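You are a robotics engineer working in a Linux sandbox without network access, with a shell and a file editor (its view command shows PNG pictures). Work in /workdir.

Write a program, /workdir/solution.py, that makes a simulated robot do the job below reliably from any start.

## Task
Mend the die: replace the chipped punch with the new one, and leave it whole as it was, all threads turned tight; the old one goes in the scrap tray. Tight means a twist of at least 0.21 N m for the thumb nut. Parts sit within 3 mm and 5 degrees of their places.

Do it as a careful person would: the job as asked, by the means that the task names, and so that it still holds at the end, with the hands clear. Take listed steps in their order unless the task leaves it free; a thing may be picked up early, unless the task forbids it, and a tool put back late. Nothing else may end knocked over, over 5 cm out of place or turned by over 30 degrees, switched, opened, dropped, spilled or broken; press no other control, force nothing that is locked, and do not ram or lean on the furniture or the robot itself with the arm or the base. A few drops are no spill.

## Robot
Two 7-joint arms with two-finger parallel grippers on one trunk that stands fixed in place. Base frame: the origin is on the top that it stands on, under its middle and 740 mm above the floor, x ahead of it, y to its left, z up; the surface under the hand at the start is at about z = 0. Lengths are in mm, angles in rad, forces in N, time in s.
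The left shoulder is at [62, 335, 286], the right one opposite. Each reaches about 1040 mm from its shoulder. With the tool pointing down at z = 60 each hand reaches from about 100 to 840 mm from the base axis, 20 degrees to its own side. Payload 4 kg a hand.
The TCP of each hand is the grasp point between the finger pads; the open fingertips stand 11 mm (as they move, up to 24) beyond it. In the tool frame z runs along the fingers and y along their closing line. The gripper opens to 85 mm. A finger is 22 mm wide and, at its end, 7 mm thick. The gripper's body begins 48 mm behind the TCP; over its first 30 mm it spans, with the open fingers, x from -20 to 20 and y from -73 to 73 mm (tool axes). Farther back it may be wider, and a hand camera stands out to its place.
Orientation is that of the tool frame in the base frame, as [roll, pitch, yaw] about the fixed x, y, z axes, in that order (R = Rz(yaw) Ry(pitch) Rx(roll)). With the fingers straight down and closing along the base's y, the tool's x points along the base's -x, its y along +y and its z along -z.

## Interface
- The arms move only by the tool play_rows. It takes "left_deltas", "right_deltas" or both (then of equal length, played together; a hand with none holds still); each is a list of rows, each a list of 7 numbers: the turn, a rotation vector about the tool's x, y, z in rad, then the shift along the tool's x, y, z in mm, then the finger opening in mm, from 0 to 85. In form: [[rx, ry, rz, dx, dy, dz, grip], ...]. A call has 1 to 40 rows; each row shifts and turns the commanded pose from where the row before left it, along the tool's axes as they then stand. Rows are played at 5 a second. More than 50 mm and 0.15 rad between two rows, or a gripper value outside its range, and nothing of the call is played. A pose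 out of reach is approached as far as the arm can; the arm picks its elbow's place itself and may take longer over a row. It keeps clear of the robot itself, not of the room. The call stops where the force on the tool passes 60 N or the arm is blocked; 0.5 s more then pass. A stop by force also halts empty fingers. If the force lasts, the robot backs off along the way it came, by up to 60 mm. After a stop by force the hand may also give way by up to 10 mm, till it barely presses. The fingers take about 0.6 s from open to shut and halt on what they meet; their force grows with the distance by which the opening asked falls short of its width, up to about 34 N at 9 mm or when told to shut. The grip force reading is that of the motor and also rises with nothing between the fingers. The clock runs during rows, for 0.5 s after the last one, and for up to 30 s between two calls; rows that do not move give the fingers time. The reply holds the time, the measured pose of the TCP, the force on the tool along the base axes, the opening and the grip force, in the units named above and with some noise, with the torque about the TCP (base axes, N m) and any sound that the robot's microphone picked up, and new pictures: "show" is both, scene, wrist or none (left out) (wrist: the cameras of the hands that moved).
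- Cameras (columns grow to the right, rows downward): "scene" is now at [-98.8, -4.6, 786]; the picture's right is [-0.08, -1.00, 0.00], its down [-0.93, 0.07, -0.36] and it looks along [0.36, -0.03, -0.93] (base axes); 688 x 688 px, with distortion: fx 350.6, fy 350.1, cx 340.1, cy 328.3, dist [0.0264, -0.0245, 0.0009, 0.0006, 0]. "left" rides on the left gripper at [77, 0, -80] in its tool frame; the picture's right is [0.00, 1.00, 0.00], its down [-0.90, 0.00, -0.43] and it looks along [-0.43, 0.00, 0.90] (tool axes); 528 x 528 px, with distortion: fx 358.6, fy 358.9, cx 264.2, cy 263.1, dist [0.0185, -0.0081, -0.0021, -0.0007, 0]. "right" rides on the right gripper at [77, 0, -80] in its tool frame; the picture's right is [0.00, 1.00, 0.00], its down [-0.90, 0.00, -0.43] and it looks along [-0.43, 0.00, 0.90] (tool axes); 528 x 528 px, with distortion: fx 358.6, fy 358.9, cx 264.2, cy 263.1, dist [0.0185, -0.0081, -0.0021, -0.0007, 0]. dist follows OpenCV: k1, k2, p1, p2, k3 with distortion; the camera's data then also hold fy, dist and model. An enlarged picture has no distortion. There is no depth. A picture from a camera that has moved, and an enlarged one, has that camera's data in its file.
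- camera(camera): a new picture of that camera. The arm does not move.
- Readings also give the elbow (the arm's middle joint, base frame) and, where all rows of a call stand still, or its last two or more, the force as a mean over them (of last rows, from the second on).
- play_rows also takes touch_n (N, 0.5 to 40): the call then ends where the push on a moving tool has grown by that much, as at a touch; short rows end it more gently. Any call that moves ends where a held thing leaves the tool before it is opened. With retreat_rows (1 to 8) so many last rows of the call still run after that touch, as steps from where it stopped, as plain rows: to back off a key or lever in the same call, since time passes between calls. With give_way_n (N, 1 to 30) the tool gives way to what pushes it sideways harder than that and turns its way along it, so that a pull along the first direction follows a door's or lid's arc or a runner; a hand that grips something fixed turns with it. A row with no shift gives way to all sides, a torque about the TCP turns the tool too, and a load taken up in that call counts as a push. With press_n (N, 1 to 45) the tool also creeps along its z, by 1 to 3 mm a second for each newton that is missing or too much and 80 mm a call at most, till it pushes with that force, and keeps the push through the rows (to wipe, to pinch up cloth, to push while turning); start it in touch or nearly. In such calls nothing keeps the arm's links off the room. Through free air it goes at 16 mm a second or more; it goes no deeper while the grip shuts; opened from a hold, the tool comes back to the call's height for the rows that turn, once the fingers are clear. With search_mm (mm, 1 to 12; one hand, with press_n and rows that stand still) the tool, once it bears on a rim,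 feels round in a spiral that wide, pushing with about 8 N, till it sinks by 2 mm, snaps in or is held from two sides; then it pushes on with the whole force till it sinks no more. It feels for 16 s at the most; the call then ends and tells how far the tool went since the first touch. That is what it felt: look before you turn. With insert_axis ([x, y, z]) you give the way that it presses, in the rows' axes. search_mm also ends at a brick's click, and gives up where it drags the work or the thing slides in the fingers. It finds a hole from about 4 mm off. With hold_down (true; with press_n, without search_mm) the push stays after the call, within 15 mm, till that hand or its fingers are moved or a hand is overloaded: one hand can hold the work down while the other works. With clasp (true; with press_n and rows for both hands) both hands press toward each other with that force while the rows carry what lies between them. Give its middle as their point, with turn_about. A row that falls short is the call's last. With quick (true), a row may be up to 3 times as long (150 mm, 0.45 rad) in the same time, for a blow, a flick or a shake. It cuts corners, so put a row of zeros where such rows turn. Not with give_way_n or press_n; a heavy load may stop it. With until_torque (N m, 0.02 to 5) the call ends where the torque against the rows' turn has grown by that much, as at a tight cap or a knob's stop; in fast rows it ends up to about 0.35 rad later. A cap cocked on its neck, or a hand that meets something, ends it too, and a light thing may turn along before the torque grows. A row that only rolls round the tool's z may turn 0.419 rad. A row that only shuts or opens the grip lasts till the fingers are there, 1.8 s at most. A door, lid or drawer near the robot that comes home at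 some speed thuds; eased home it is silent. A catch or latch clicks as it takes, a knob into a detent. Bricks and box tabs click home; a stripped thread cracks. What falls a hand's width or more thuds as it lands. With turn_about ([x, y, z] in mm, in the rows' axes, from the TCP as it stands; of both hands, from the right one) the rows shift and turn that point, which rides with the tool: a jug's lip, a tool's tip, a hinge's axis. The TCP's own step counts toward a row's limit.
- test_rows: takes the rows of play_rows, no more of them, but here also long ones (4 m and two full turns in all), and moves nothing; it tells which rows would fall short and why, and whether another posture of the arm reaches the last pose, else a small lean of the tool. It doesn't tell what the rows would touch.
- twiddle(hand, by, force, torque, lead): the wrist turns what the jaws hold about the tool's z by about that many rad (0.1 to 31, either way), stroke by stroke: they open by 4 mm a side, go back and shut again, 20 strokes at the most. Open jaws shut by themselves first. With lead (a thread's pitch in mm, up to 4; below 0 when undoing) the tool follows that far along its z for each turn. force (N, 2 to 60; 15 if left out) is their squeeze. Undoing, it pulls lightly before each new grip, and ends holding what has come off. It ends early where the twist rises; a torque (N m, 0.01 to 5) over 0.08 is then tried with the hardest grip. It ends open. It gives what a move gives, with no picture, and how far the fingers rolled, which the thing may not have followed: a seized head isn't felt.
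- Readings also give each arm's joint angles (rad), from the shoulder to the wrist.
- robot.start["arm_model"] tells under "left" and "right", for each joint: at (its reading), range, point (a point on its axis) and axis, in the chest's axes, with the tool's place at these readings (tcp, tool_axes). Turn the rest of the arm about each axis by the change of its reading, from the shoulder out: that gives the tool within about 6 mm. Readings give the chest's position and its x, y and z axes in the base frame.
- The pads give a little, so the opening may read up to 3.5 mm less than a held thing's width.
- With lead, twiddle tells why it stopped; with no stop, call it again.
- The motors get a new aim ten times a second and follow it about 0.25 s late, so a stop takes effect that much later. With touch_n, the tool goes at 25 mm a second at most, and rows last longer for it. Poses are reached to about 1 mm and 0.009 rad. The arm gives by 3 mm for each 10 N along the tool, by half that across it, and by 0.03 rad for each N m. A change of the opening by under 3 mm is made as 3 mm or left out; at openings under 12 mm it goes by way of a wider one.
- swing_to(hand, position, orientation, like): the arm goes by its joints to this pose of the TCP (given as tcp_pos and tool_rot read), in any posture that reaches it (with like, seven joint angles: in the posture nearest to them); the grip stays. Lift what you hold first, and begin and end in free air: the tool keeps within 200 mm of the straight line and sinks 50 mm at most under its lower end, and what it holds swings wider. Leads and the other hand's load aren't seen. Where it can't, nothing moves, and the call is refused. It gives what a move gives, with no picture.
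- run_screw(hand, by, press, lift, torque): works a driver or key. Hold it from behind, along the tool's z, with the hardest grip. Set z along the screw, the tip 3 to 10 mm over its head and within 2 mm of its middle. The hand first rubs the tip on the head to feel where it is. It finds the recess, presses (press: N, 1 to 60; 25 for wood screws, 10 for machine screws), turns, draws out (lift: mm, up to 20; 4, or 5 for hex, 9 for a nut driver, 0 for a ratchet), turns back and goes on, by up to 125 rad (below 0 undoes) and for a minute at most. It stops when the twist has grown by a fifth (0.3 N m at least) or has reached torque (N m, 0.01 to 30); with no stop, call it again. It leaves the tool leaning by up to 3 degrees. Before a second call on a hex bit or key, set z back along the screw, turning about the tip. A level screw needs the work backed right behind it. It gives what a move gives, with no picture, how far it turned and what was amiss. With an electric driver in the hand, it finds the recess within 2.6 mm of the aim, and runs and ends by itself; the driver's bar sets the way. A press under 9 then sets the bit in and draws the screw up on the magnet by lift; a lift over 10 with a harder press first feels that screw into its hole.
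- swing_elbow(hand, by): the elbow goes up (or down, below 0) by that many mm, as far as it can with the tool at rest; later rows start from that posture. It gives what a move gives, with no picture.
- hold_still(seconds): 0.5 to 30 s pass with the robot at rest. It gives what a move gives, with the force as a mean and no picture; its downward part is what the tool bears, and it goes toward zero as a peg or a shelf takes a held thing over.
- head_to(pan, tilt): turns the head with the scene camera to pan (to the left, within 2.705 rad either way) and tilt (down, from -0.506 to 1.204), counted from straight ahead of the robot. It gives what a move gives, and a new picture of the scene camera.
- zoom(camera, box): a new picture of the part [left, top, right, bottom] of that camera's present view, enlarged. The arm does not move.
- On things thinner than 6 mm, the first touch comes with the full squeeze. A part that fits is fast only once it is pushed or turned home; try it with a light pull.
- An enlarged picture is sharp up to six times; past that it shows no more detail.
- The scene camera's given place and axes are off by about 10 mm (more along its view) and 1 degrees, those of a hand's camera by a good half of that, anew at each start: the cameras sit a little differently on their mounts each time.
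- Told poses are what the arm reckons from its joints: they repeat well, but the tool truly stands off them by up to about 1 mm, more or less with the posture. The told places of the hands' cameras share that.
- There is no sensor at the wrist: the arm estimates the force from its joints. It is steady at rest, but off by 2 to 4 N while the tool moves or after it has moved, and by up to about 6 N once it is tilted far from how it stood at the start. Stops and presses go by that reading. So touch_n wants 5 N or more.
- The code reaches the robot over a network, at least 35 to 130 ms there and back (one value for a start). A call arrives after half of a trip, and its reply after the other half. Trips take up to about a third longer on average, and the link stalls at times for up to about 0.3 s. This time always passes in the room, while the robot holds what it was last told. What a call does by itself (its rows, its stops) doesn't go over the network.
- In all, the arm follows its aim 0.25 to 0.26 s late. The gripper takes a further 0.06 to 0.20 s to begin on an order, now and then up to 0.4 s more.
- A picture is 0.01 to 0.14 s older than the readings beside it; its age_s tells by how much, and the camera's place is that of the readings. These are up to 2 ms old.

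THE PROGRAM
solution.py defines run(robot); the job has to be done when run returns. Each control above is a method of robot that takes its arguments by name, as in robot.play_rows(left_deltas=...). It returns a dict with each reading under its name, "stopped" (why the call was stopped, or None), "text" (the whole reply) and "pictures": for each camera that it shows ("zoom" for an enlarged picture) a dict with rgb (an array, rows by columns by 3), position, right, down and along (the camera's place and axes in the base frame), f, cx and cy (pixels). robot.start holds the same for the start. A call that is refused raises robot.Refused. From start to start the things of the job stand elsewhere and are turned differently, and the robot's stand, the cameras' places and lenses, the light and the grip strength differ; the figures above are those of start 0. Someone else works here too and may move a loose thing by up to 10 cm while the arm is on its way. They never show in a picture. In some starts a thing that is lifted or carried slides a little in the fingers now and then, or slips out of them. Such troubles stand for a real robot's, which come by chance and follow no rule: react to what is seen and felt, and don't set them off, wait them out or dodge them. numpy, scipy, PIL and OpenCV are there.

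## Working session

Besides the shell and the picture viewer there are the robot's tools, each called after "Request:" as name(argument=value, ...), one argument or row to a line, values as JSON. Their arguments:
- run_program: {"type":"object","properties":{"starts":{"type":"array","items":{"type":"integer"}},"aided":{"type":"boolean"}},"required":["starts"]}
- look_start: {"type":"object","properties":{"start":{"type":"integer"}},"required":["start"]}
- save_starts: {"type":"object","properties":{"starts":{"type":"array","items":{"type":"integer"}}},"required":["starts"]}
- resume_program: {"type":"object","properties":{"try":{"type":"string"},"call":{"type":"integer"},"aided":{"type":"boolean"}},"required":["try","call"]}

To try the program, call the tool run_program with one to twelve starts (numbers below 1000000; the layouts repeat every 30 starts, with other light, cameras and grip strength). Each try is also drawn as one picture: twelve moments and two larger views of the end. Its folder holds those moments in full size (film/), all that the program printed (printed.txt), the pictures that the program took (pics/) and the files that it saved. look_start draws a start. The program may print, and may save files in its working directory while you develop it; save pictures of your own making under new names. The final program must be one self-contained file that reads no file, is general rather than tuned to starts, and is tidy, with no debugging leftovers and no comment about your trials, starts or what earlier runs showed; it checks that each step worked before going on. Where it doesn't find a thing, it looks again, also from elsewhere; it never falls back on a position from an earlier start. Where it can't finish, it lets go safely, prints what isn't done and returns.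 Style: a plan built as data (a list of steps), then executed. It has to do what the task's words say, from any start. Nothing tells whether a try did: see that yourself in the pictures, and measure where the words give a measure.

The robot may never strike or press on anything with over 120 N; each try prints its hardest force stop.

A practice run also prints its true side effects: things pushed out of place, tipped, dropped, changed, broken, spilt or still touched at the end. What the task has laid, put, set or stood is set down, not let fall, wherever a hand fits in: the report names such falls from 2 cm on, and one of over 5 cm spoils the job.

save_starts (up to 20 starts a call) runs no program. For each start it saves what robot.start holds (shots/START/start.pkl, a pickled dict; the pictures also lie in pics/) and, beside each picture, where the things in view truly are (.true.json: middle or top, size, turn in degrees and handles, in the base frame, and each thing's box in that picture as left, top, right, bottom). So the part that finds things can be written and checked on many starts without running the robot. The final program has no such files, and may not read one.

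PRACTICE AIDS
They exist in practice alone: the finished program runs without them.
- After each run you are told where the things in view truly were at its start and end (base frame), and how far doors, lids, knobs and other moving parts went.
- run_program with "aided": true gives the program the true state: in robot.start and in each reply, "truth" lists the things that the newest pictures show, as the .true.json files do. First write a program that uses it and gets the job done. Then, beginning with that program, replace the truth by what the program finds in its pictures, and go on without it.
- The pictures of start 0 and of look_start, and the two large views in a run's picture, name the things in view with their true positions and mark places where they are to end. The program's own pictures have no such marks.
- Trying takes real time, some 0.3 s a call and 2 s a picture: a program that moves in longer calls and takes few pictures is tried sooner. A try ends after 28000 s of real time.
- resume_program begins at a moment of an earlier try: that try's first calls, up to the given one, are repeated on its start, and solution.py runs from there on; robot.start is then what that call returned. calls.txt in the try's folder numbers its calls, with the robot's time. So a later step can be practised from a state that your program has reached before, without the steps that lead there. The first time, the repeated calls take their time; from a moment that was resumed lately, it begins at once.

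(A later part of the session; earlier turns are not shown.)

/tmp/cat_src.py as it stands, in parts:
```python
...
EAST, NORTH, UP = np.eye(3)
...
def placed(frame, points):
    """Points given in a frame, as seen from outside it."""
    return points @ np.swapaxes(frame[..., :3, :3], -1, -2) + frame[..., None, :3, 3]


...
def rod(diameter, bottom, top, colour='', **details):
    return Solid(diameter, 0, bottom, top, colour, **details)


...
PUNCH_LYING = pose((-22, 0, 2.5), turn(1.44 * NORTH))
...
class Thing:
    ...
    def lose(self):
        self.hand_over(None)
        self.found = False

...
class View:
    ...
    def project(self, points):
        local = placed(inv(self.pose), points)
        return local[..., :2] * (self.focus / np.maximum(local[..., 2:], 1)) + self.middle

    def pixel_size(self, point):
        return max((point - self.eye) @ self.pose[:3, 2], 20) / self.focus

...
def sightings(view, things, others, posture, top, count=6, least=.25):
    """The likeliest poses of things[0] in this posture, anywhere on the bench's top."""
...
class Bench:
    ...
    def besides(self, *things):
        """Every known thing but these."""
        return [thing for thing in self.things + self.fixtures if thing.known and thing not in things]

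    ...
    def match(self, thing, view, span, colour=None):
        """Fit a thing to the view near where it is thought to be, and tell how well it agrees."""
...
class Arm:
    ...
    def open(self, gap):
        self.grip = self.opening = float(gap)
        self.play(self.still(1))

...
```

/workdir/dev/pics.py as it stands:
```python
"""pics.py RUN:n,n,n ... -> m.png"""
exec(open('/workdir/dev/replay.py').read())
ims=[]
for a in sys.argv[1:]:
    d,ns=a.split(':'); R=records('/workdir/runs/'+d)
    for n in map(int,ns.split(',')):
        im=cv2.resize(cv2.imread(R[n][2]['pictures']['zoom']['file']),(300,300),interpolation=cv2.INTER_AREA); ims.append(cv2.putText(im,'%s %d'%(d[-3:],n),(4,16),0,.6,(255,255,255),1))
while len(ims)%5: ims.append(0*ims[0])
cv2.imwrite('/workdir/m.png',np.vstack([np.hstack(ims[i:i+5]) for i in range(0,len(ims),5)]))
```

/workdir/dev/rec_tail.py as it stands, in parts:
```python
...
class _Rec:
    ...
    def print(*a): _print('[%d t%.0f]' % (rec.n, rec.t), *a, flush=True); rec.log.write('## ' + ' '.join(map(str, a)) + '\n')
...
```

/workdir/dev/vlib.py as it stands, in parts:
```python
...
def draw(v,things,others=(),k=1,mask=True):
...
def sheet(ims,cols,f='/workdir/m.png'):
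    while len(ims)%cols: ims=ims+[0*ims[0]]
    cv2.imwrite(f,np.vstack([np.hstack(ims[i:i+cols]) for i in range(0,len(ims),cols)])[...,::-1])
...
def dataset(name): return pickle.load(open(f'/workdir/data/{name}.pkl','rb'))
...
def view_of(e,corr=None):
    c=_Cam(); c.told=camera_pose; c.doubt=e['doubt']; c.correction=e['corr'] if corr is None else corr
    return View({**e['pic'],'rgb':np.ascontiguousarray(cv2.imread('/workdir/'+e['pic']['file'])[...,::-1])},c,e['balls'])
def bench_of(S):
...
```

View /workdir/m.png

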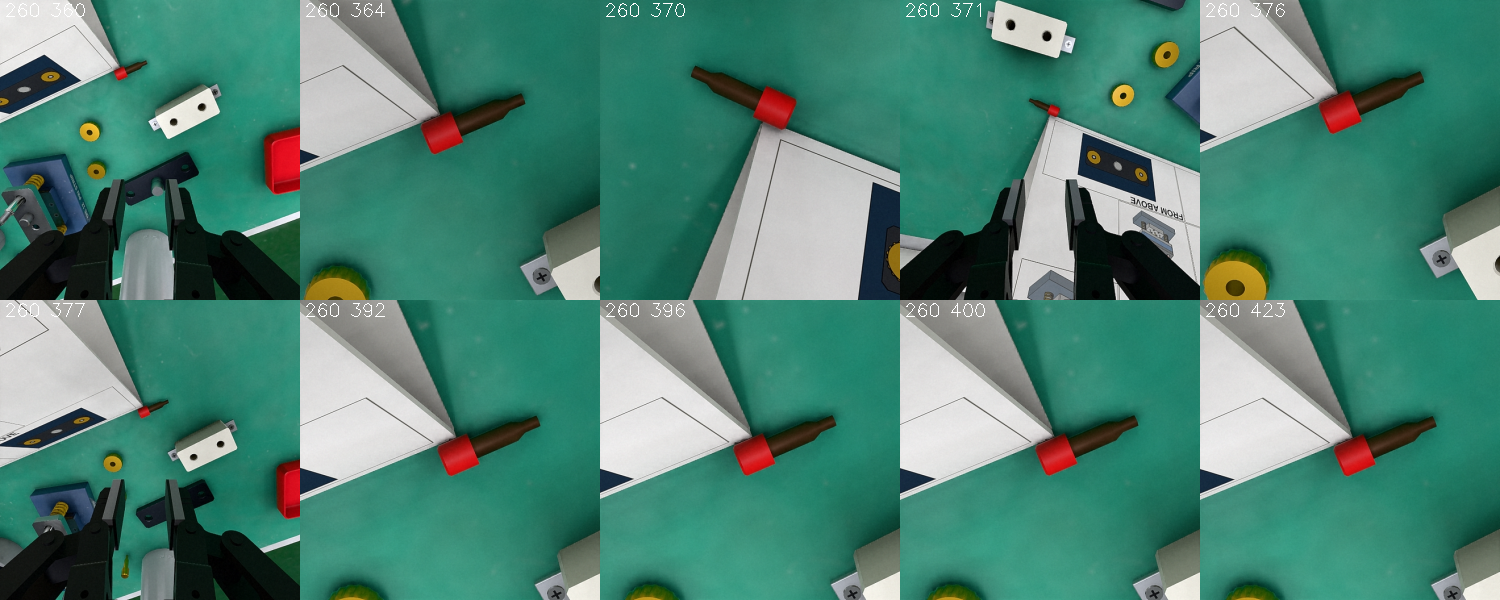

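```bash
cd /workdir; export OMP_NUM_THREADS=1 OPENBLAS_NUM_THREADS=1; cat /tmp/h1.txt /tmp/h2.txt; cat > dev/t24.py <<'E'
exec(open('/workdir/dev/vlib.py').read())
ims=[]
OLD=(rod(14,30,44,'red',flanks=True),rod(9,11,30,'other',flanks=True),rod(5,0,11,'other',flanks=True))
for a in sys.argv[1:]:
    run,n=a.split(':'); e=next(e for e in dataset(run) if e['n']==int(n))
    b=bench_of(e['before']); t=b['chipped punch']; t.solids=OLD; v=view_of(e); t.lose(); o=b.besides(t)
    best=None
    for g in sightings(v,[t],o,PUNCH_LYING,b.top):
        t.pose=g; s=b.match(t,v,6+t.breadth/20)
        if best is None or s>best[0]: best=(s,t.pose)
    if not best: print(a,'none'); continue
    t.pose=best[1]; tr=[x for x in e['truth'] if x['name']=='chipped punch']
    pts=placed(t.pose,np.array([[0,0,z] for z in(3,8,14,20,26,37)])); px=v.project(pts+3*UP).astype(int)
    print(a,'%.2f'%best[0],placed(t.pose,np.array([[0,0,22.]]))[0],tr and {k:tr[0][k] for k in tr[0] if k not in('name','box')})
    print(np.array([cv2.cvtColor(v.rgb[y:y+1,x:x+1]/255,cv2.COLOR_RGB2HSV)[0,0] for x,y in px]).T)
    im=draw(v,[t],o,mask=False); c=placed(t.pose,np.array([[0,0,22.]]))[0]; px=v.project(c[None])[0]; r=int(32/v.pixel_size(c)); ims.append(cv2.resize(cv2.getRectSubPix(im,(2*r,2*r),tuple(map(float,px))),(400,400)))
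sheet(ims,3)
E
grep -n zoom runs/028_start262/log.txt | awk -F: '$1>500' | head -12 | cut -c1-100;  grep -n zoom runs/028_start266/log.txt | awk -F: '$1>470' | head -12 | cut -c1-100
```

```text
507:503 t811.0 R2172 zoom [_call<view<sweep<searches] right [0, 0, 528, 528]  
510:506 t815.8 R2178 zoom [_call<view<locate<inspect] right [186, 127, 346, 287]  
511:507 t815.8 R2179 zoom [_call<view<locate<inspect] right [0, 0, 528, 528]  
514:510 t820.9 R2184 zoom [_call<view<locate<inspect] right [186, 127, 346, 287]  
515:511 t820.9 R2185 zoom [_call<view<locate<inspect] right [0, 0, 528, 528]  
518:514 t824.9 R2190 zoom [_call<view<locate<inspect] right [186, 127, 346, 287]  
519:515 t824.9 R2191 zoom [_call<view<locate<inspect] right [0, 0, 528, 528]  
520:516 t824.9 R2195 zoom [_call<view<inspect<verify] right [0, 0, 528, 528]  
525:521 t838.7 R2205 zoom [_call<view<locate<hover] right [186, 174, 349, 337]  
526:522 t838.7 R2206 zoom [_call<view<locate<hover] right [0, 0, 528, 528]  
528:524 t846.2 R2213 zoom [_call<view<locate<straddle] right [119, 157, 416, 454]  
529:525 t846.2 R2214 zoom [_call<view<locate<straddle] right [0, 0, 528, 528]  
471:468 t741.9 R2100 zoom [_call<view<inspect<verify] left [0, 0, 528, 528]  
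480:477 t759.1 R2112 zoom [_call<view<calibrate<engage] right [0, 0, 528, 528]  
484:481 t766.6 R2118 zoom [_call<view<calibrate<engage] right [0, 0, 528, 528]  
490:487 t773.5 R2124 zoom [_call<view<calibrate<engage] right [0, 0, 528, 528]  
496:493 t783.9 R2133 zoom [_call<view<calibrate<engage] right [0, 0, 528, 528]  
503:500 t806.8 R2159 zoom [_call<view<locate<hover] right [168, 60, 352, 244]  
504:501 t806.8 R2160 zoom [_call<view<locate<hover] right [0, 0, 528, 528]  
510:506 t813.0 R2167 zoom [_call<view<sweep<searches] right [0, 0, 528, 528]  
517:513 t828.6 R2182 zoom [_call<view<searches<find] scene [361, 56, 533, 228]  
518:514 t828.6 R2183 zoom [_call<view<searches<find] scene [420, 93, 602, 275]  
519:515 t828.6 R2184 zoom [_call<view<searches<find] scene [486, 135, 680, 329]  
520:516 t828.6 R2185 zoom [_call<view<searches<find] scene [290, 104, 475, 289]  
```

```bash
cd /workdir; export OMP_NUM_THREADS=1 OPENBLAS_NUM_THREADS=1; python3 dev/t24.py 028_start260:370 028_start260:364 028_start262:524 028_start262:510 028_start262:521 028_start262:525; cat /tmp/h1.txt /tmp/h2.txt; ls data/028*
```

```text
028_start260:370 0.90 [ 377.9  -218.3     5.37] {'centre': [378.0, -220.0, 6.0], 'size': [14.0, 14.0, 44.0], 'yaw': 78.0, 'tilt': 83, 'foot_top_z': [-5.0, 17.0]}
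[[ 27.05  28.17  26.2   26.04  23.42 358.48]
 [  0.61   0.62   0.61   0.58   0.55   0.79]
 [  0.23   0.22   0.23   0.24   0.26   0.76]]
028_start260:364 0.88 [ 376.72 -218.87    5.37] {'centre': [378.0, -220.0, 6.0], 'size': [14.0, 14.0, 44.0], 'yaw': 78.0, 'tilt': 83, 'foot_top_z': [-5.0, 17.0]}
[[ 26.45  28.09  24.97  22.15  21.44 358.44]
 [  0.61   0.65   0.59   0.54   0.49   0.77]
 [  0.22   0.2    0.23   0.26   0.29   0.72]]
028_start262:524 0.85 [ 305.27 -317.65    5.37] {'centre': [304.0, -317.0, 7.0], 'size': [14.0, 14.0, 44.0], 'yaw': -172.0, 'tilt': 87, 'foot_top_z': [-3.0, 17.0]}
[[154.14  26.87  26.36  25.15  24.79 359.09]
 [  0.65   0.96   0.92   0.9    0.92   0.97]
 [  0.13   0.12   0.14   0.14   0.14   0.54]]
028_start262:510 0.87 [ 305.73 -316.39    5.37] {'centre': [304.0, -317.0, 7.0], 'size': [14.0, 14.0, 44.0], 'yaw': -172.0, 'tilt': 87, 'foot_top_z': [-3.0, 17.0]}
[[ 22.38  24.98  23.56  21.97  19.74 358.19]
 [  0.72   0.86   0.72   0.65   0.58   0.81]
 [  0.2    0.15   0.21   0.24   0.28   0.66]]
028_start262:521 0.89 [ 304.49 -317.13    5.37] {'centre': [304.0, -317.0, 7.0], 'size': [14.0, 14.0, 44.0], 'yaw': -172.0, 'tilt': 87, 'foot_top_z': [-3.0, 17.0]}
[[ 24.68  25.24  25.7   24.58  22.97 358.36]
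 [  0.93   0.98   0.87   0.79   0.72   0.88]
 [  0.13   0.11   0.16   0.18   0.21   0.63]]
028_start262:525 0.83 [ 305.23 -317.63    5.37] {'centre': [304.0, -317.0, 7.0], 'size': [14.0, 14.0, 44.0], 'yaw': -172.0, 'tilt': 87, 'foot_top_z': [-3.0, 17.0]}
[[155.86  23.03  25.83  27.1   25.14 359.17]
 [  0.66   0.99   0.94   0.92   0.93   0.97]
 [  0.12   0.09   0.12   0.13   0.11   0.54]]
data/028_start260.pkl
data/028_start262.pkl
```

View /workdir/m.png

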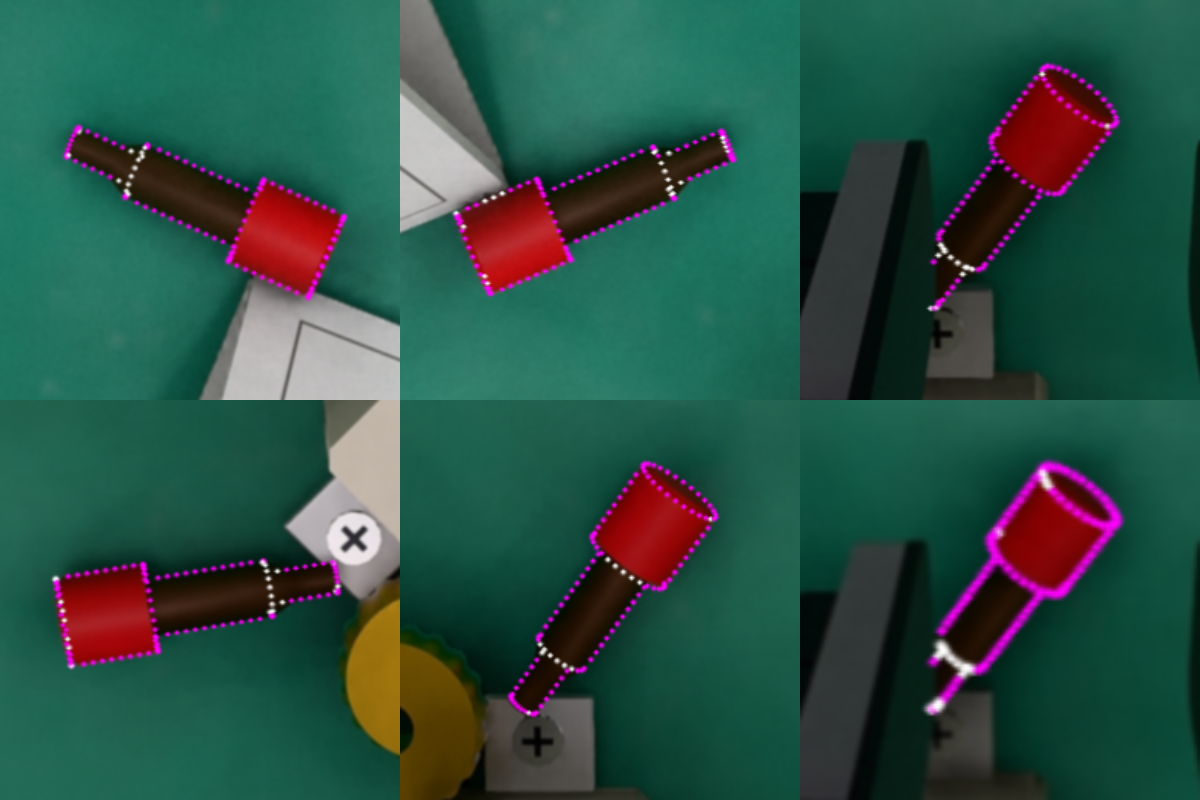

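```bash
cd /workdir; export OMP_NUM_THREADS=1 OPENBLAS_NUM_THREADS=1; for s in 261 263 264 265 274 267 270; do echo == $s; cat runs/028_start$s/printed.txt | cut -c1-100; done; cat /tmp/h1.txt /tmp/h2.txt; ls data/028*; ls runs/028_start263/film
```

```text
== 261
[125 t245]   DROP first nut at [204. -96. 162.]
[268 t506]   the first nut is nowhere to be seen
[268 t506] NOT DONE unscrew the first nut
== 263
[228 t350]   DROP first nut at [ 162. -170.  167.]
[391 t624]   DROP backing plate at [ 204. -261.  170.]
[516 t827]   DROP backing plate at [ 106. -150.  171.]
[679 t1111]   the backing plate is nowhere to be seen
[679 t1111] NOT DONE put back the backing plate
== 264
[258 t479]   DROP shank plate at [ 245. -146.  174.]
[398 t737]   the shank plate is nowhere to be seen
[398 t737] NOT DONE lift off the shank plate
== 265
[183 t305]   DROP first nut at [ 191. -156.  168.]
[316 t527]   the first nut is nowhere to be seen
[316 t527] NOT DONE unscrew the first nut
== 274
[364 t649]   DROP chipped punch at [249. 141. 170.]
[417 t726]   DROP new punch at [151. -29. 170.]
[471 t808]   the backing plate has moved
[491 t844]   DROP backing plate at [263. 204. 175.]
[628 t1067]   the backing plate is nowhere to be seen
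[628 t1067] NOT DONE put back the backing plate
== 267
[209 t325]   DROP first nut at [ 240. -100.  171.]
[561 t892]   the fingers met something at the first nut
[577 t920]   DROP first nut at [ 202. -138.  118.]
[652 t1022] done
== 270
[262 t484]   DROP shank plate at [335.  79. 180.]
[407 t705]   DROP backing plate at [262.  56. 170.]
[453 t762]   room had to be made for the backing plate
[593 t963] done
data/028_start260.pkl
data/028_start262.pkl
data/028_start264.pkl
00_0s.png
01_36s.png
02_74s.png
03_132s.png
04_187s.png
05_263s.png
06_369s.png
07_521s.png
08_678s.png
09_841s.png
10_988s.png
11_1116s.png
```

```bash
cd /workdir; export OMP_NUM_THREADS=1 OPENBLAS_NUM_THREADS=1; f(){ grep zoom runs/028_start$1/log.txt | awk -v a=$2 '$1>a' | grep -v scene | head -$3 | awk '{printf "%s,",$1}' | sed 's/,$//'; }; python3 dev/pics.py 028_start263:$(f 263 516 3) 028_start264:$(f 264 258 3) 028_start265:$(f 265 183 3) 028_start274:$(f 274 491 3) 028_start262:$(f 262 427 3) 028_start266:$(f 266 951 5); ps aux | grep harvest | head -3
```

```text
agent    16296  0.0  0.0   4320  2644 ?        S    03:30   0:00 grep harvest
```

View /workdir/m.png

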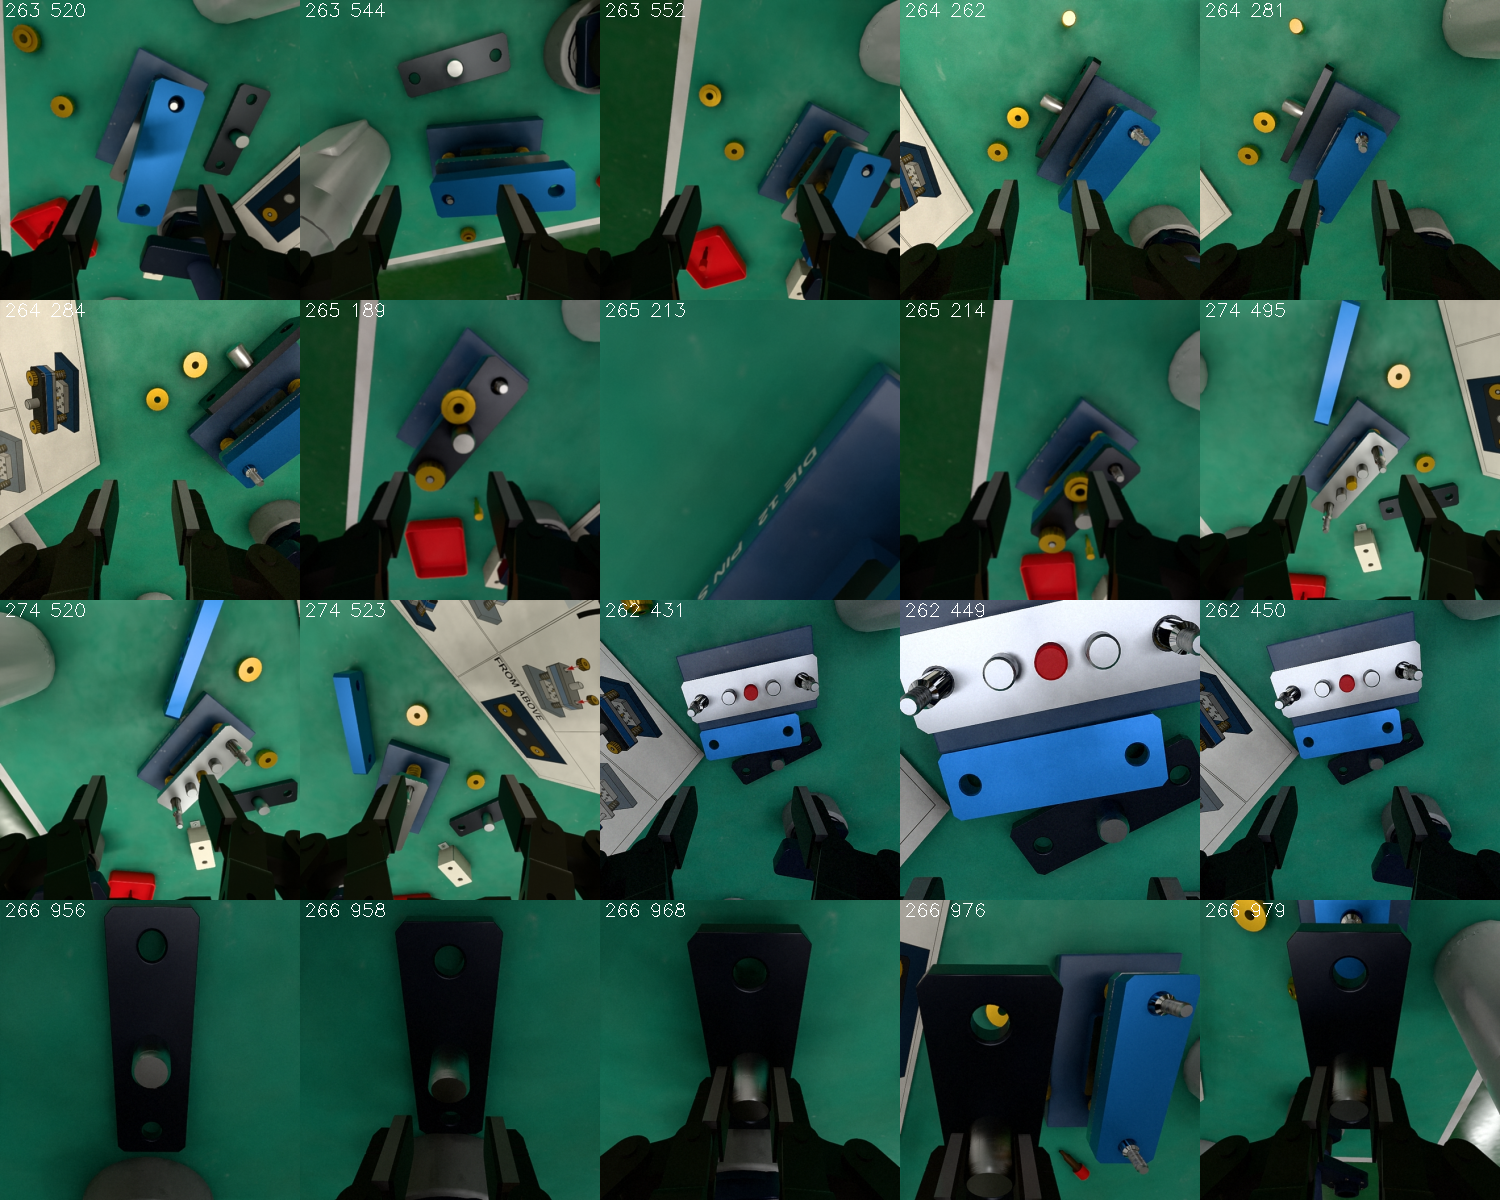

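```bash
cd /workdir; cat src/d_arm.py; cat dev/ed.py; cat dev/q6.py dev/restore.py dev/mkresume.py
```

```text
# ---------------------------------------------------------------------------------------- arms

ELBOW_UP = np.array([0, .4, 0, 1.6, 0, 1.1, 0])     # a posture with the tool down and the elbow over the arm
LEVELS = (0, 170, 210, 270, 340, 420)               # the heights at which a hand may cross the bench
HOP = np.array([.8, .8, .8, .8, .8, .8, 1.6])       # the most that each joint turns in one swing
MARGINS = np.array([.1, .03, .1, .03, .1, .03, .15])  # what each joint keeps from its ends
LEAVING = 50                                        # the room that a hand needs over a nut to let it go
TRIAL = .28                                         # the roll over which a twist is felt


def hand_balls(gap):
    """Balls (x, y, z, radius) in the tool frame that cover the gripper, its camera and the wrist."""
    tip, half, balls = fingertip(gap), gap / 2, []
    for side in (-1, 1):
        balls += [(x, side * (half + out), tip - 1.5, 1.5) for x in (-10, 10) for out in (1, 6)]
        balls += [(x, side * (half + 4), tip - back, 4.5) for x in (-7, 0, 7) for back in (4.5, 12, 20)]
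        balls += [(x, side * (half + out), tip - back, radius) for x in (-5, 5)
                  for out, back, radius in ((8, 29, 8.5), (15, 39, 10))]
        balls += [(0, side * (half + 19), tip - 53, 16), (0, side * (half / 2 + 36), -50, 18),
                  (0, side * 47, -72, 23), (0, side * (half / 2 + 10), -44, 15), (-36, side * 7, -104, 21)]
    balls += [(58, y, -149, 21) for y in (-29, 0, 29)]
    balls += [(0, 0, -70, 23), (80, 0, -91, 23), (50, 0, -118, 20), (0, 0, -112, 42)]
    return np.array(balls + [(0, 0, z, 47) for z in (-150, -190, -230, -270)])


def hand_on(opening, girth):
    """The balls of a hand that shuts from this opening on something of this girth, or lets go of it."""
    return np.vstack([hand_balls(opening), hand_balls(girth)])


def hand_closing(opening):
    """The balls of a hand that shuts from this opening on whatever it meets, and gives way to the ground."""
    return np.vstack([hand_balls(gap) - (0, 0, max(fingertip(gap) - fingertip(opening - 7), 0), 0)
                      for gap in np.linspace(0, opening, 4)])


def hand_rising(part):
    """The balls of an upright hand on the part, and of the room that it needs to leave upward."""
    hand = hand_on(part.opening, part.girth)
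    return np.vstack([hand, hand - (0, 0, LEAVING, 0)])


class Chain:
    """The joints of one arm.  Every method takes many postures at once."""

    def __init__(self, model, chest):
        self.rest_angles, self.limits = np.array(model['at']), np.array(model['range'])
        self.points, self.axes = np.add(model['point'], chest), unit(np.array(model['axis']))
        self.tool = pose(np.add(model['tcp'], chest), turn(turn_of(np.array(model['tool_axes']).T)))
        self.cross = np.cross(np.eye(3), self.axes[:, None])
        self.shoulder = self.points[1]

    def forward(self, angles):
        """The tool's pose, and a point on each joint's axis with the direction of that axis."""
        change = (angles - self.rest_angles)[..., None, None]
        turns = np.eye(3) + np.sin(change) * self.cross + (1 - np.cos(change)) * (self.cross @ self.cross)
        axes, shift, points, directions = np.eye(3), np.zeros(angles.shape[:-1] + (3,)), [], []
        for joint, (point, axis) in enumerate(zip(self.points, self.axes)):
            points.append(axes @ point + shift)
            axes = axes @ turns[..., joint, :, :]
            directions.append(axes @ axis)
            shift = points[-1] - axes @ point
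        return pose(shift, axes) @ self.tool, np.stack(points, -2), np.stack(directions, -2)

    def toward(self, angles, goals):
        """One least-motion step of the joints toward the goals, and how far off the tool was."""
        tool, points, axes = self.forward(angles)
        twist = turn_of(goals[..., :3, :3] @ np.swapaxes(tool[..., :3, :3], -1, -2))
        error = np.concatenate([(goals - tool)[..., :3, 3] / 1000, twist], -1)
        rates = np.concatenate([np.cross(axes, tool[..., None, :3, 3] - points) / 1000, axes], -1)
        step = rates @ np.linalg.solve(np.swapaxes(rates, -1, -2) @ rates + 1e-5 * np.eye(6), error[..., None])
        step = step[..., 0] / np.maximum(1, np.abs(step).max((-1, -2))[..., None] / .4)
        return angles + step, norm(error, axis=-1)

    def reach(self, angles, goals, steps):
        """The postures near these that come nearest to the goals, and whether they get there."""
        for _ in range(steps):
            angles, error = self.toward(angles, goals)
        return angles, error < .004

    def solve(self, goals):
        """The postures with the elbow up that come nearest to the goals, and whether they get there."""
        tool, points, axes = self.forward(ELBOW_UP)
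        wrists = goals[..., :3, 3] - norm(points[5] - tool[:3, 3]) * goals[..., :3, 2]
        swing = wrapped(bearing(wrists - points[1]) - bearing(points[5] - points[1]))
        angles = np.zeros(swing.shape + (7,)) + ELBOW_UP
        angles[..., 0] += swing * np.sign(axes[0, 2])
        angles[..., 6] += (heading(goals) - heading(tool) - swing) * np.sign(axes[6, 2])
        angles, reached = self.reach(angles, goals, 12)
        return wrapped(angles), reached

    def trail(self, angles, path):
        """The postures in which the arm follows a path from this one, as far as it can."""
        postures = []
        for goal in path:
            angles, reached = self.reach(angles, goal, 3)
            if not reached:
                break
            postures.append(angles)
        return np.reshape(postures, (-1, 7))

    def aloft(self, bearings, radius):
        """Poses of a tool that points down, high over the bench at these bearings from the shoulder."""
        places = self.shoulder + radius * (turn(np.outer(bearings, UP)) @ EAST) + 100 * UP
        return pose(places, pointing(bearings - np.pi / 2))

    def hops(self, first, last, radius):
        """Postures that lead from first to last in short swings: directly, or round the shoulder at this radius."""
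        corners = np.array([first, last])
        if radius:
            between = self.solve(self.aloft(bearing(self.forward(corners)[1][:, 5] - self.shoulder), radius))[0]
            between[:, 6] = corners[:, 6]
            corners = np.array([first, *between, last])
        legs = [np.linspace(a, b, int(np.max(np.abs(b - a) / HOP)) + 2)[1:] for a, b in zip(corners, corners[1:])]
        return np.vstack([first, *legs])

    def balls(self, angles, carried):
        """Balls that cover the arm's links and what is given in the tool's frame."""
        tool, points, _ = self.forward(angles)
        shoulder, elbow, wrist = (points[..., joint, None, :] for joint in (1, 3, 5))
        centres = np.concatenate([shoulder + (elbow - shoulder) * np.linspace(0, 1, 9)[:, None],
                                  elbow + (wrist - elbow) * np.linspace(0, 1, 7)[1:, None]], -2)
        links = np.concatenate([centres, np.full(centres.shape[:-1] + (1,), 54.)], -1)
        return np.concatenate([links, balls_at(tool, carried)], -2)

    def slack(self, angles):
        """How far each joint is from its ends, and the elbow and the wrist from being straight, beyond a margin."""
        spare = np.minimum(angles - self.limits[:, 0], self.limits[:, 1] - angles)
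        return np.concatenate([spare - MARGINS, angles[..., [3, 5]] - .3], -1)

    def strain(self, angles, start):
        """A cost for having little slack; it is infinite with none, unless there was no more at the start."""
        slack = self.slack(angles)
        cost = 100 * np.maximum(.22 - slack[..., :7], 0).sum(-1) + 60 * np.maximum(.5 - slack[..., 7:].min(-1), 0)
        return np.where((slack > np.minimum(self.slack(start) - .05, 0)).all(-1), cost, np.inf)


def clearances(balls, obstacles):
    """The distance of each ball, but for those at the shoulder, from the bench and from each obstacle."""
    centres, radii = balls[..., 3:, :3], balls[..., 3:, 3]
    gaps = [centres[..., 2]] + [thing.distance(centres) - thing.doubt for thing in obstacles]
    return np.stack([gap - radii for gap in gaps], -2)


def line(start, end, pace=30):
    """The poses that lead straight from start to end, one for each row."""
    way, twist = (end - start)[:3, 3], turn_of(start[:3, :3].T @ end[:3, :3])
    count = int(max(norm(way) / pace, norm(twist) / .13)) + 1
    share = np.arange(1, count + 1)[:, None] / count
    return pose(start[:3, 3] + share * way, start[:3, :3] @ turn(share * twist))


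class Link:
    """The robot's controls, and its newest readings."""

    def __init__(self, robot):
        self.robot, self.readings = robot, dict(robot.start)

    def call(self, control, **arguments):
        try:
            reply = getattr(self.robot, control)(**arguments)
        except self.robot.Refused as refusal:
            raise NoWay(f'{control} was refused: {refusal}') from None
        self.readings.update(reply)
        return reply


class Arm:
    """One arm with its gripper and its camera."""
    known = True

    def __init__(self, link, name):
        self.link, self.name = link, name
        self.chain = Chain(link.readings['arm_model'][name], link.readings['chest position'])
        self.camera = Camera(name, link.readings['pictures'][name], 15, self)
        self.upper_arm = Thing('resting upper arm', (rod(126, 345, 700),), pose(self.chain.shoulder * (1, 1, 0)))
        self.grip = self.opening = 85.
        self.load, self.girth, self.resting = None, 0, False

    def reading(self, what):
        return np.array(self.link.readings[f'{self.name}_{what}'], float)

    @property
    def pose(self):
        return pose(self.reading('tcp_pos'), Rotation.from_euler('xyz', self.reading('tool_rot')).as_matrix())

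    @property
    def angles(self):
        return self.reading('joint angles')

    def carried(self):
        """The balls of the hand and of what it holds, in the tool's frame."""
        hand = hand_balls(self.reading('finger_gap'))
        return np.vstack([hand, balls_at(self.load.local, self.load.balls())]) if self.load else hand

    def balls(self):
        links = self.chain.balls(self.angles, np.zeros((0, 4)))
        return np.vstack([links, balls_at(self.pose, hand_balls(self.reading('finger_gap')))])

    def shape(self):
        """The arm as obstacles to the other one."""
        tool, points, _ = self.chain.forward(self.angles)
        things = [Thing('hand', (rod(220, -190, 30), rod(110, -360, -190)), tool, doubt=10)]
        for start, end in (points[[1, 3]], points[[3, 5]]):
            frame = pose(start, axes_along(end - start))
            things.append(Thing('link', (rod(116, 30, norm(end - start) + 50),), frame, doubt=5))
        return things

    # Planning

    def hazard(self, postures, carried, obstacles, least=0.):
        """A cost for each posture that grows near obstacles; it is infinite within the least distance."""
        cost = self.chain.strain(postures, self.angles)
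        able = np.isfinite(cost)
        gaps = clearances(self.chain.balls(postures[able], carried), obstacles)
        nearest, crowding = gaps.min(-1), np.clip(5 - gaps, 0, 5).sum((-1, -2)) / 3
        nearness = (np.clip(25 - nearest, 0, 25) ** 2).sum(-1) / 25
        cost[able] += np.where((nearest > least).all(-1), nearness + crowding, np.inf)
        return cost

    def leeway(self, carried, obstacles):
        """The least distances to keep from here on: none, or a little less than the arm has already."""
        return np.minimum(clearances(self.chain.balls(self.angles, carried), obstacles).min(-1) - 1.5, 0)

    def rate(self, goals, carried, obstacles):
        """The cost of standing at each goal; it is infinite where that cannot be."""
        postures, reached = self.chain.solve(goals)
        cost = np.full(len(goals), np.inf)
        cost[reached] = self.hazard(postures[reached], carried, obstacles) + 2 * np.abs(postures[reached, 6])
        return cost

    def blind(self, goals, points, obstacles):
        """For each goal, whether something would stand between the hand's camera and the point."""
        eyes = (goals @ self.camera.mount)[:, :3, 3]
        return np.any([thing.hides(eyes, points) for thing in obstacles], axis=0)

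    def route(self, goal, obstacles):
        """The best way to the goal: a pose to rise to, postures to swing through, a pose to descend from."""
        start, carried, chain = self.pose, self.carried(), self.chain
        least, options = self.leeway(carried, obstacles), []
        for radii in ((None,), (170, 250, 340, 450)):
            for level in sorted({max(level, min(start[2, 3], goal[2, 3])) for level in LEVELS}):
                out, over = (raised(end, max(level - end[2, 3], 0)) for end in (start, goal))
                up, down = line(start, out, 20), np.concatenate([[over], line(over, goal, 20)])
                rise, fall = chain.trail(self.angles, up), chain.trail(chain.solve(over)[0], down)
                for radius in radii if len(rise) == len(up) and len(fall) == len(down) else ():
                    hops = chain.hops(rise[-1], fall[0], radius)
                    postures = np.vstack([rise, *np.linspace(hops[:-1], hops[1:], 16, axis=1), fall])
                    times = .01 + np.abs(np.diff(postures, axis=0)).max(-1)
                    cost = times @ (3 + self.hazard(postures[1:], carried, obstacles, least))
                    cost += max(120 - level, 0) / 2
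                    if np.isfinite(cost):
                        options.append((cost, out, hops[1:-1], over))
            if options and min(option[0] for option in options) < 40:
                break
        if not options:
            raise NoWay(f'the {self.name} arm finds no way there')
        return min(options, key=lambda option: option[0])[1:]

    def rows(self, path):
        """The rows that lead along the path; what rounding takes from one is made up in the next."""
        rows, reached = [], self.pose
        for goal in path:
            step = inv(reached) @ goal
            twist, shift = np.round(turn_of(step[:3, :3]), 3), np.round(step[:3, 3], 1)
            reached = reached @ pose(shift, turn(twist))
            rows.append([*twist.tolist(), *shift.tolist(), self.grip])
        return rows

    def accepts(self, path):
        """Whether the robot itself finds that it can follow the path."""
        chosen = np.unique(np.linspace(0, len(path) - 1, 40).round().astype(int))
        reply = self.link.call('test_rows', **{f'{self.name}_deltas': self.rows(path[chosen])})
        return 'fall short' not in reply['text']

    def free_roll(self, way, carried, obstacles):
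        """How far the tool can roll about its axis from here, this way round (1 or -1), and then leave upward."""
        path = self.pose @ spun(way * np.arange(1, 66) / 10)
        costs = self.hazard(self.chain.trail(self.angles, path), carried, obstacles, self.leeway(carried, obstacles))
        for count in range(min(np.argmax(np.append(np.isinf(costs), True)), 62), 0, -2):
            further = path[:count + 2]
            if self.accepts(np.concatenate([further, line(further[-1], raised(further[-1], LEAVING), 10)])):
                return count / 10
        return 0

    # Moving

    def play(self, rows, **options):
        """Play any number of rows.  Returns why they were stopped, if they were."""
        self.resting = False
        for first in range(0, len(rows), 40):
            reply = self.link.call('play_rows', **{f'{self.name}_deltas': rows[first:first + 40]}, **options)
            if any(float(distance) > 3 for distance in re.findall(r'short by ([\d.]+) mm', reply['text'])):
                raise NoWay(f'the {self.name} arm falls short')
            if reply['stopped']:
                return reply['stopped']
        return None

    def still(self, count=1):
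        return [[0, 0, 0, 0, 0, 0, self.grip]] * count

    def follow(self, path):
        stopped = self.play(self.rows(path) + self.still())
        if stopped:
            raise Mishap(f'the {self.name} arm was stopped: {stopped}')

    def move(self, goal, pace=20):
        self.follow(line(self.pose, goal, pace))

    def approach(self, goal):
        """Go straight to the goal, ready to stop at a touch."""
        if self.play(self.rows(line(self.pose, goal, 5)), touch_n=12):
            raise Mishap(f'the {self.name} hand met something')

    def align(self, goal):
        """Go to a goal nearby and trim until the arm reports itself there."""
        for _ in range(4):
            self.move(goal)
            off = inv(self.pose) @ goal
            if norm(off[:2, 3]) < .45 and abs(off[2, 3]) < .7 and norm(turn_of(off[:3, :3])) < .008:
                return

    def feel(self, height, force, pace=2.):
        """Go straight up or down by this height, slowly, unless the tool meets that force first."""
        return self.play(self.rows(line(self.pose, raised(self.pose, height), pace)), touch_n=force)

    def lift(self, height, force, pace):
        """Whether the hand rises by this height against less than that force.  A stretched arm may just bend."""
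        goal = self.pose[2, 3] + height
        return not self.feel(height, force, pace) and self.pose[2, 3] > goal - 4.5

    def swing(self, goal, posture):
        self.resting = False
        reply = self.link.call('swing_to', hand=self.name, position=goal[:3, 3].tolist(), like=posture.tolist(),
                               orientation=Rotation.from_matrix(goal[:3, :3]).as_euler('xyz').tolist())
        if reply['stopped']:
            raise Mishap(f'the {self.name} arm was stopped: {reply["stopped"]}')

    def travel(self, goals, obstacles, ends):
        """Go through free air to the first goal from which the hand can go on to its end; tell which it is."""
        for number, (goal, end) in enumerate(zip(goals[:6], ends)):
            try:
                out, hops, over = self.route(goal, obstacles)
                if out[2, 3] > self.pose[2, 3] + 2:
                    self.move(out, pace=30)
                for posture in hops:
                    self.swing(self.chain.forward(posture)[0], posture)
                self.swing(over, self.chain.solve(over)[0])
            except NoWay:
                continue
            if self.accepts(np.concatenate([line(over, goal), line(goal, end)])):
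                if over[2, 3] > goal[2, 3] + 2:
                    self.move(goal, pace=30)
                return number
        raise NoWay(f'the {self.name} arm finds no way there')

    def open(self, gap):
        self.grip = self.opening = float(gap)
        self.play(self.still(1))

    def torques(self):
        """The torque about the tool's axis along a short roll, with the friction of the arm's own joints in it."""
        torques = []
        for _ in range(4):
            self.roll(TRIAL / 4, pace=TRIAL / 7, rest=0)
            torques.append(self.reading('ft_torque')[2])
        return torques

    def shut(self, part, anyhow=False):
        """Grip the part by its handle, or anyhow."""
        self.grip = 0.
        self.play(self.still(1))
        self.play(self.still(2))
        self.girth = max(self.reading('finger_gap'), 9) if anyhow else part.girth
        if not self.grips():
            raise Mishap(f'the fingers did not close on the {part.name}')

    def grips(self):
        return -5 < self.reading('finger_gap') - self.girth < 3

    def roll(self, angle, rise=0., pace=.2, rest=1, **options):
        """Roll about the tool's axis while drawing back along it."""
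        count = int(abs(angle) / pace) + 1
        marks = np.round(np.linspace(0, -rise, count + 1), 1)
        rows = [[0, 0, angle / count, 0, 0, float(step), self.grip] for step in np.diff(marks).round(1)]
        return self.play(rows + self.still(rest), **options)
def sub(f,a,b,n=1):
    s=open(f).read(); assert s.count(a)==n,(f,a,s.count(a)); open(f,'w').write(s.replace(a,b))
def cut(f,a,b,new):
    s=open(f).read(); assert s.count(a)==1,(a,s.count(a)); i=s.index(a); j=s.index(b,i); open(f,'w').write(s[:i]+new+s[j:])
Z,V,B,A,S,J=['/workdir/src/'+x+'.py' for x in('a_base','b_vision','c_bench','d_arm','e_shop','f_job')]
"""q6.py RUN:CALL:PART ...: state of a real run, current code's catches"""
exec(open('/workdir/dev/rdbg.py').read())
import copy
for a in sys.argv[1:]:
    run,call,nm=a.split(':')
    m,job,rb,fr=state(run,int(call))
    st=dict(things={t.name:(t.local,t.carrier and t.carrier.name,t.found,t.doubt) for t in job.bench.things},top=(job.bench.top.body.length,job.bench.top.body.width,job.bench.top.pose),
       walls=[w.pose for w in job.bench.walls],free=job.bench.free,head=vars(job.head),order=[x.name for x in job.arms],
       arms={x.name:dict(grip=x.grip,opening=x.opening,resting=x.resting,load=x.load and x.load.name,cam={k:v for k,v in vars(x.camera).items() if k!='arm'}) for x in job.arms},start=rb.R[0][2],call=rb.n)
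    pickle.dump(st,open('/workdir/data/state_%s.pk'%run,'wb')); print(run,rb.n,job.bench[nm].pose[:3,2:].T)

# ---- DEV RESTORE
def _restore(robot, st):
    start = dict(st['start']); start['pictures'] = {c: {**p, 'rgb': np.zeros(p['rgb'][0], np.uint8)} for c, p in start['pictures'].items()}
    robot.start = start
    job = Job(robot); b = job.bench
    for name, (local, carrier, found, doubt) in st['things'].items():
        t = b[name]; t.local, t.found, t.doubt = local, found, doubt
        t.carrier = carrier and next(x for x in job.arms + b.things if x.name == carrier)
    b.top = Thing('mat', (Solid(*st['top'][:2], -400, 400),), st['top'][2]); b.free = st['free']
    b.walls = [Thing('wall', (Solid(600, 3000, -500, 2000, x=300),), w, doubt=15) for w in st['walls']]
    job.head = Camera('scene', start['pictures']['scene'], 25); vars(job.head).update(st['head'])
    job.arms.sort(key=lambda a: st['order'].index(a.name))
    for a in job.arms:
        s = st['arms'][a.name]; a.grip, a.opening, a.resting = s['grip'], s['opening'], s['resting']; a.load = s['load'] and b[s['load']]; vars(a.camera).update(s['cam'])
    return job
"""mkresume.py RUN STEP: solution.py that goes on from a saved state at that step of the plan"""
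import sys,glob,pickle,base64,zlib
run,step=sys.argv[1:3]; st=open('/workdir/data/state_%s.pk'%run,'rb').read()
src=''.join(open(f).read() for f in sorted(glob.glob('/workdir/src/[a-z]_*.py')))+open('/workdir/dev/restore.py').read()
src+='''
import pickle, base64, zlib
_ST = pickle.loads(zlib.decompress(base64.b64decode(%r)))
def run(robot):
    job = _restore(robot, _ST); job.link.call('hold_still', seconds=.5)
    plan = PLAN[[s[0] for s in PLAN].index(%r):][:1]
    job.bench[plan[0][2]].doubt = 3
    for text, action, *names in plan:
        print(text)
        if not job.perform(action, [job.bench[name] for name in names]): job.give_up(); print('NOT DONE'); return
    print('done')
'''%(base64.b64encode(zlib.compress(st)).decode(),step)+open('/workdir/dev/rec_tail.py').read()
open('/workdir/solution.py','w').write(src); print(len(src))
```

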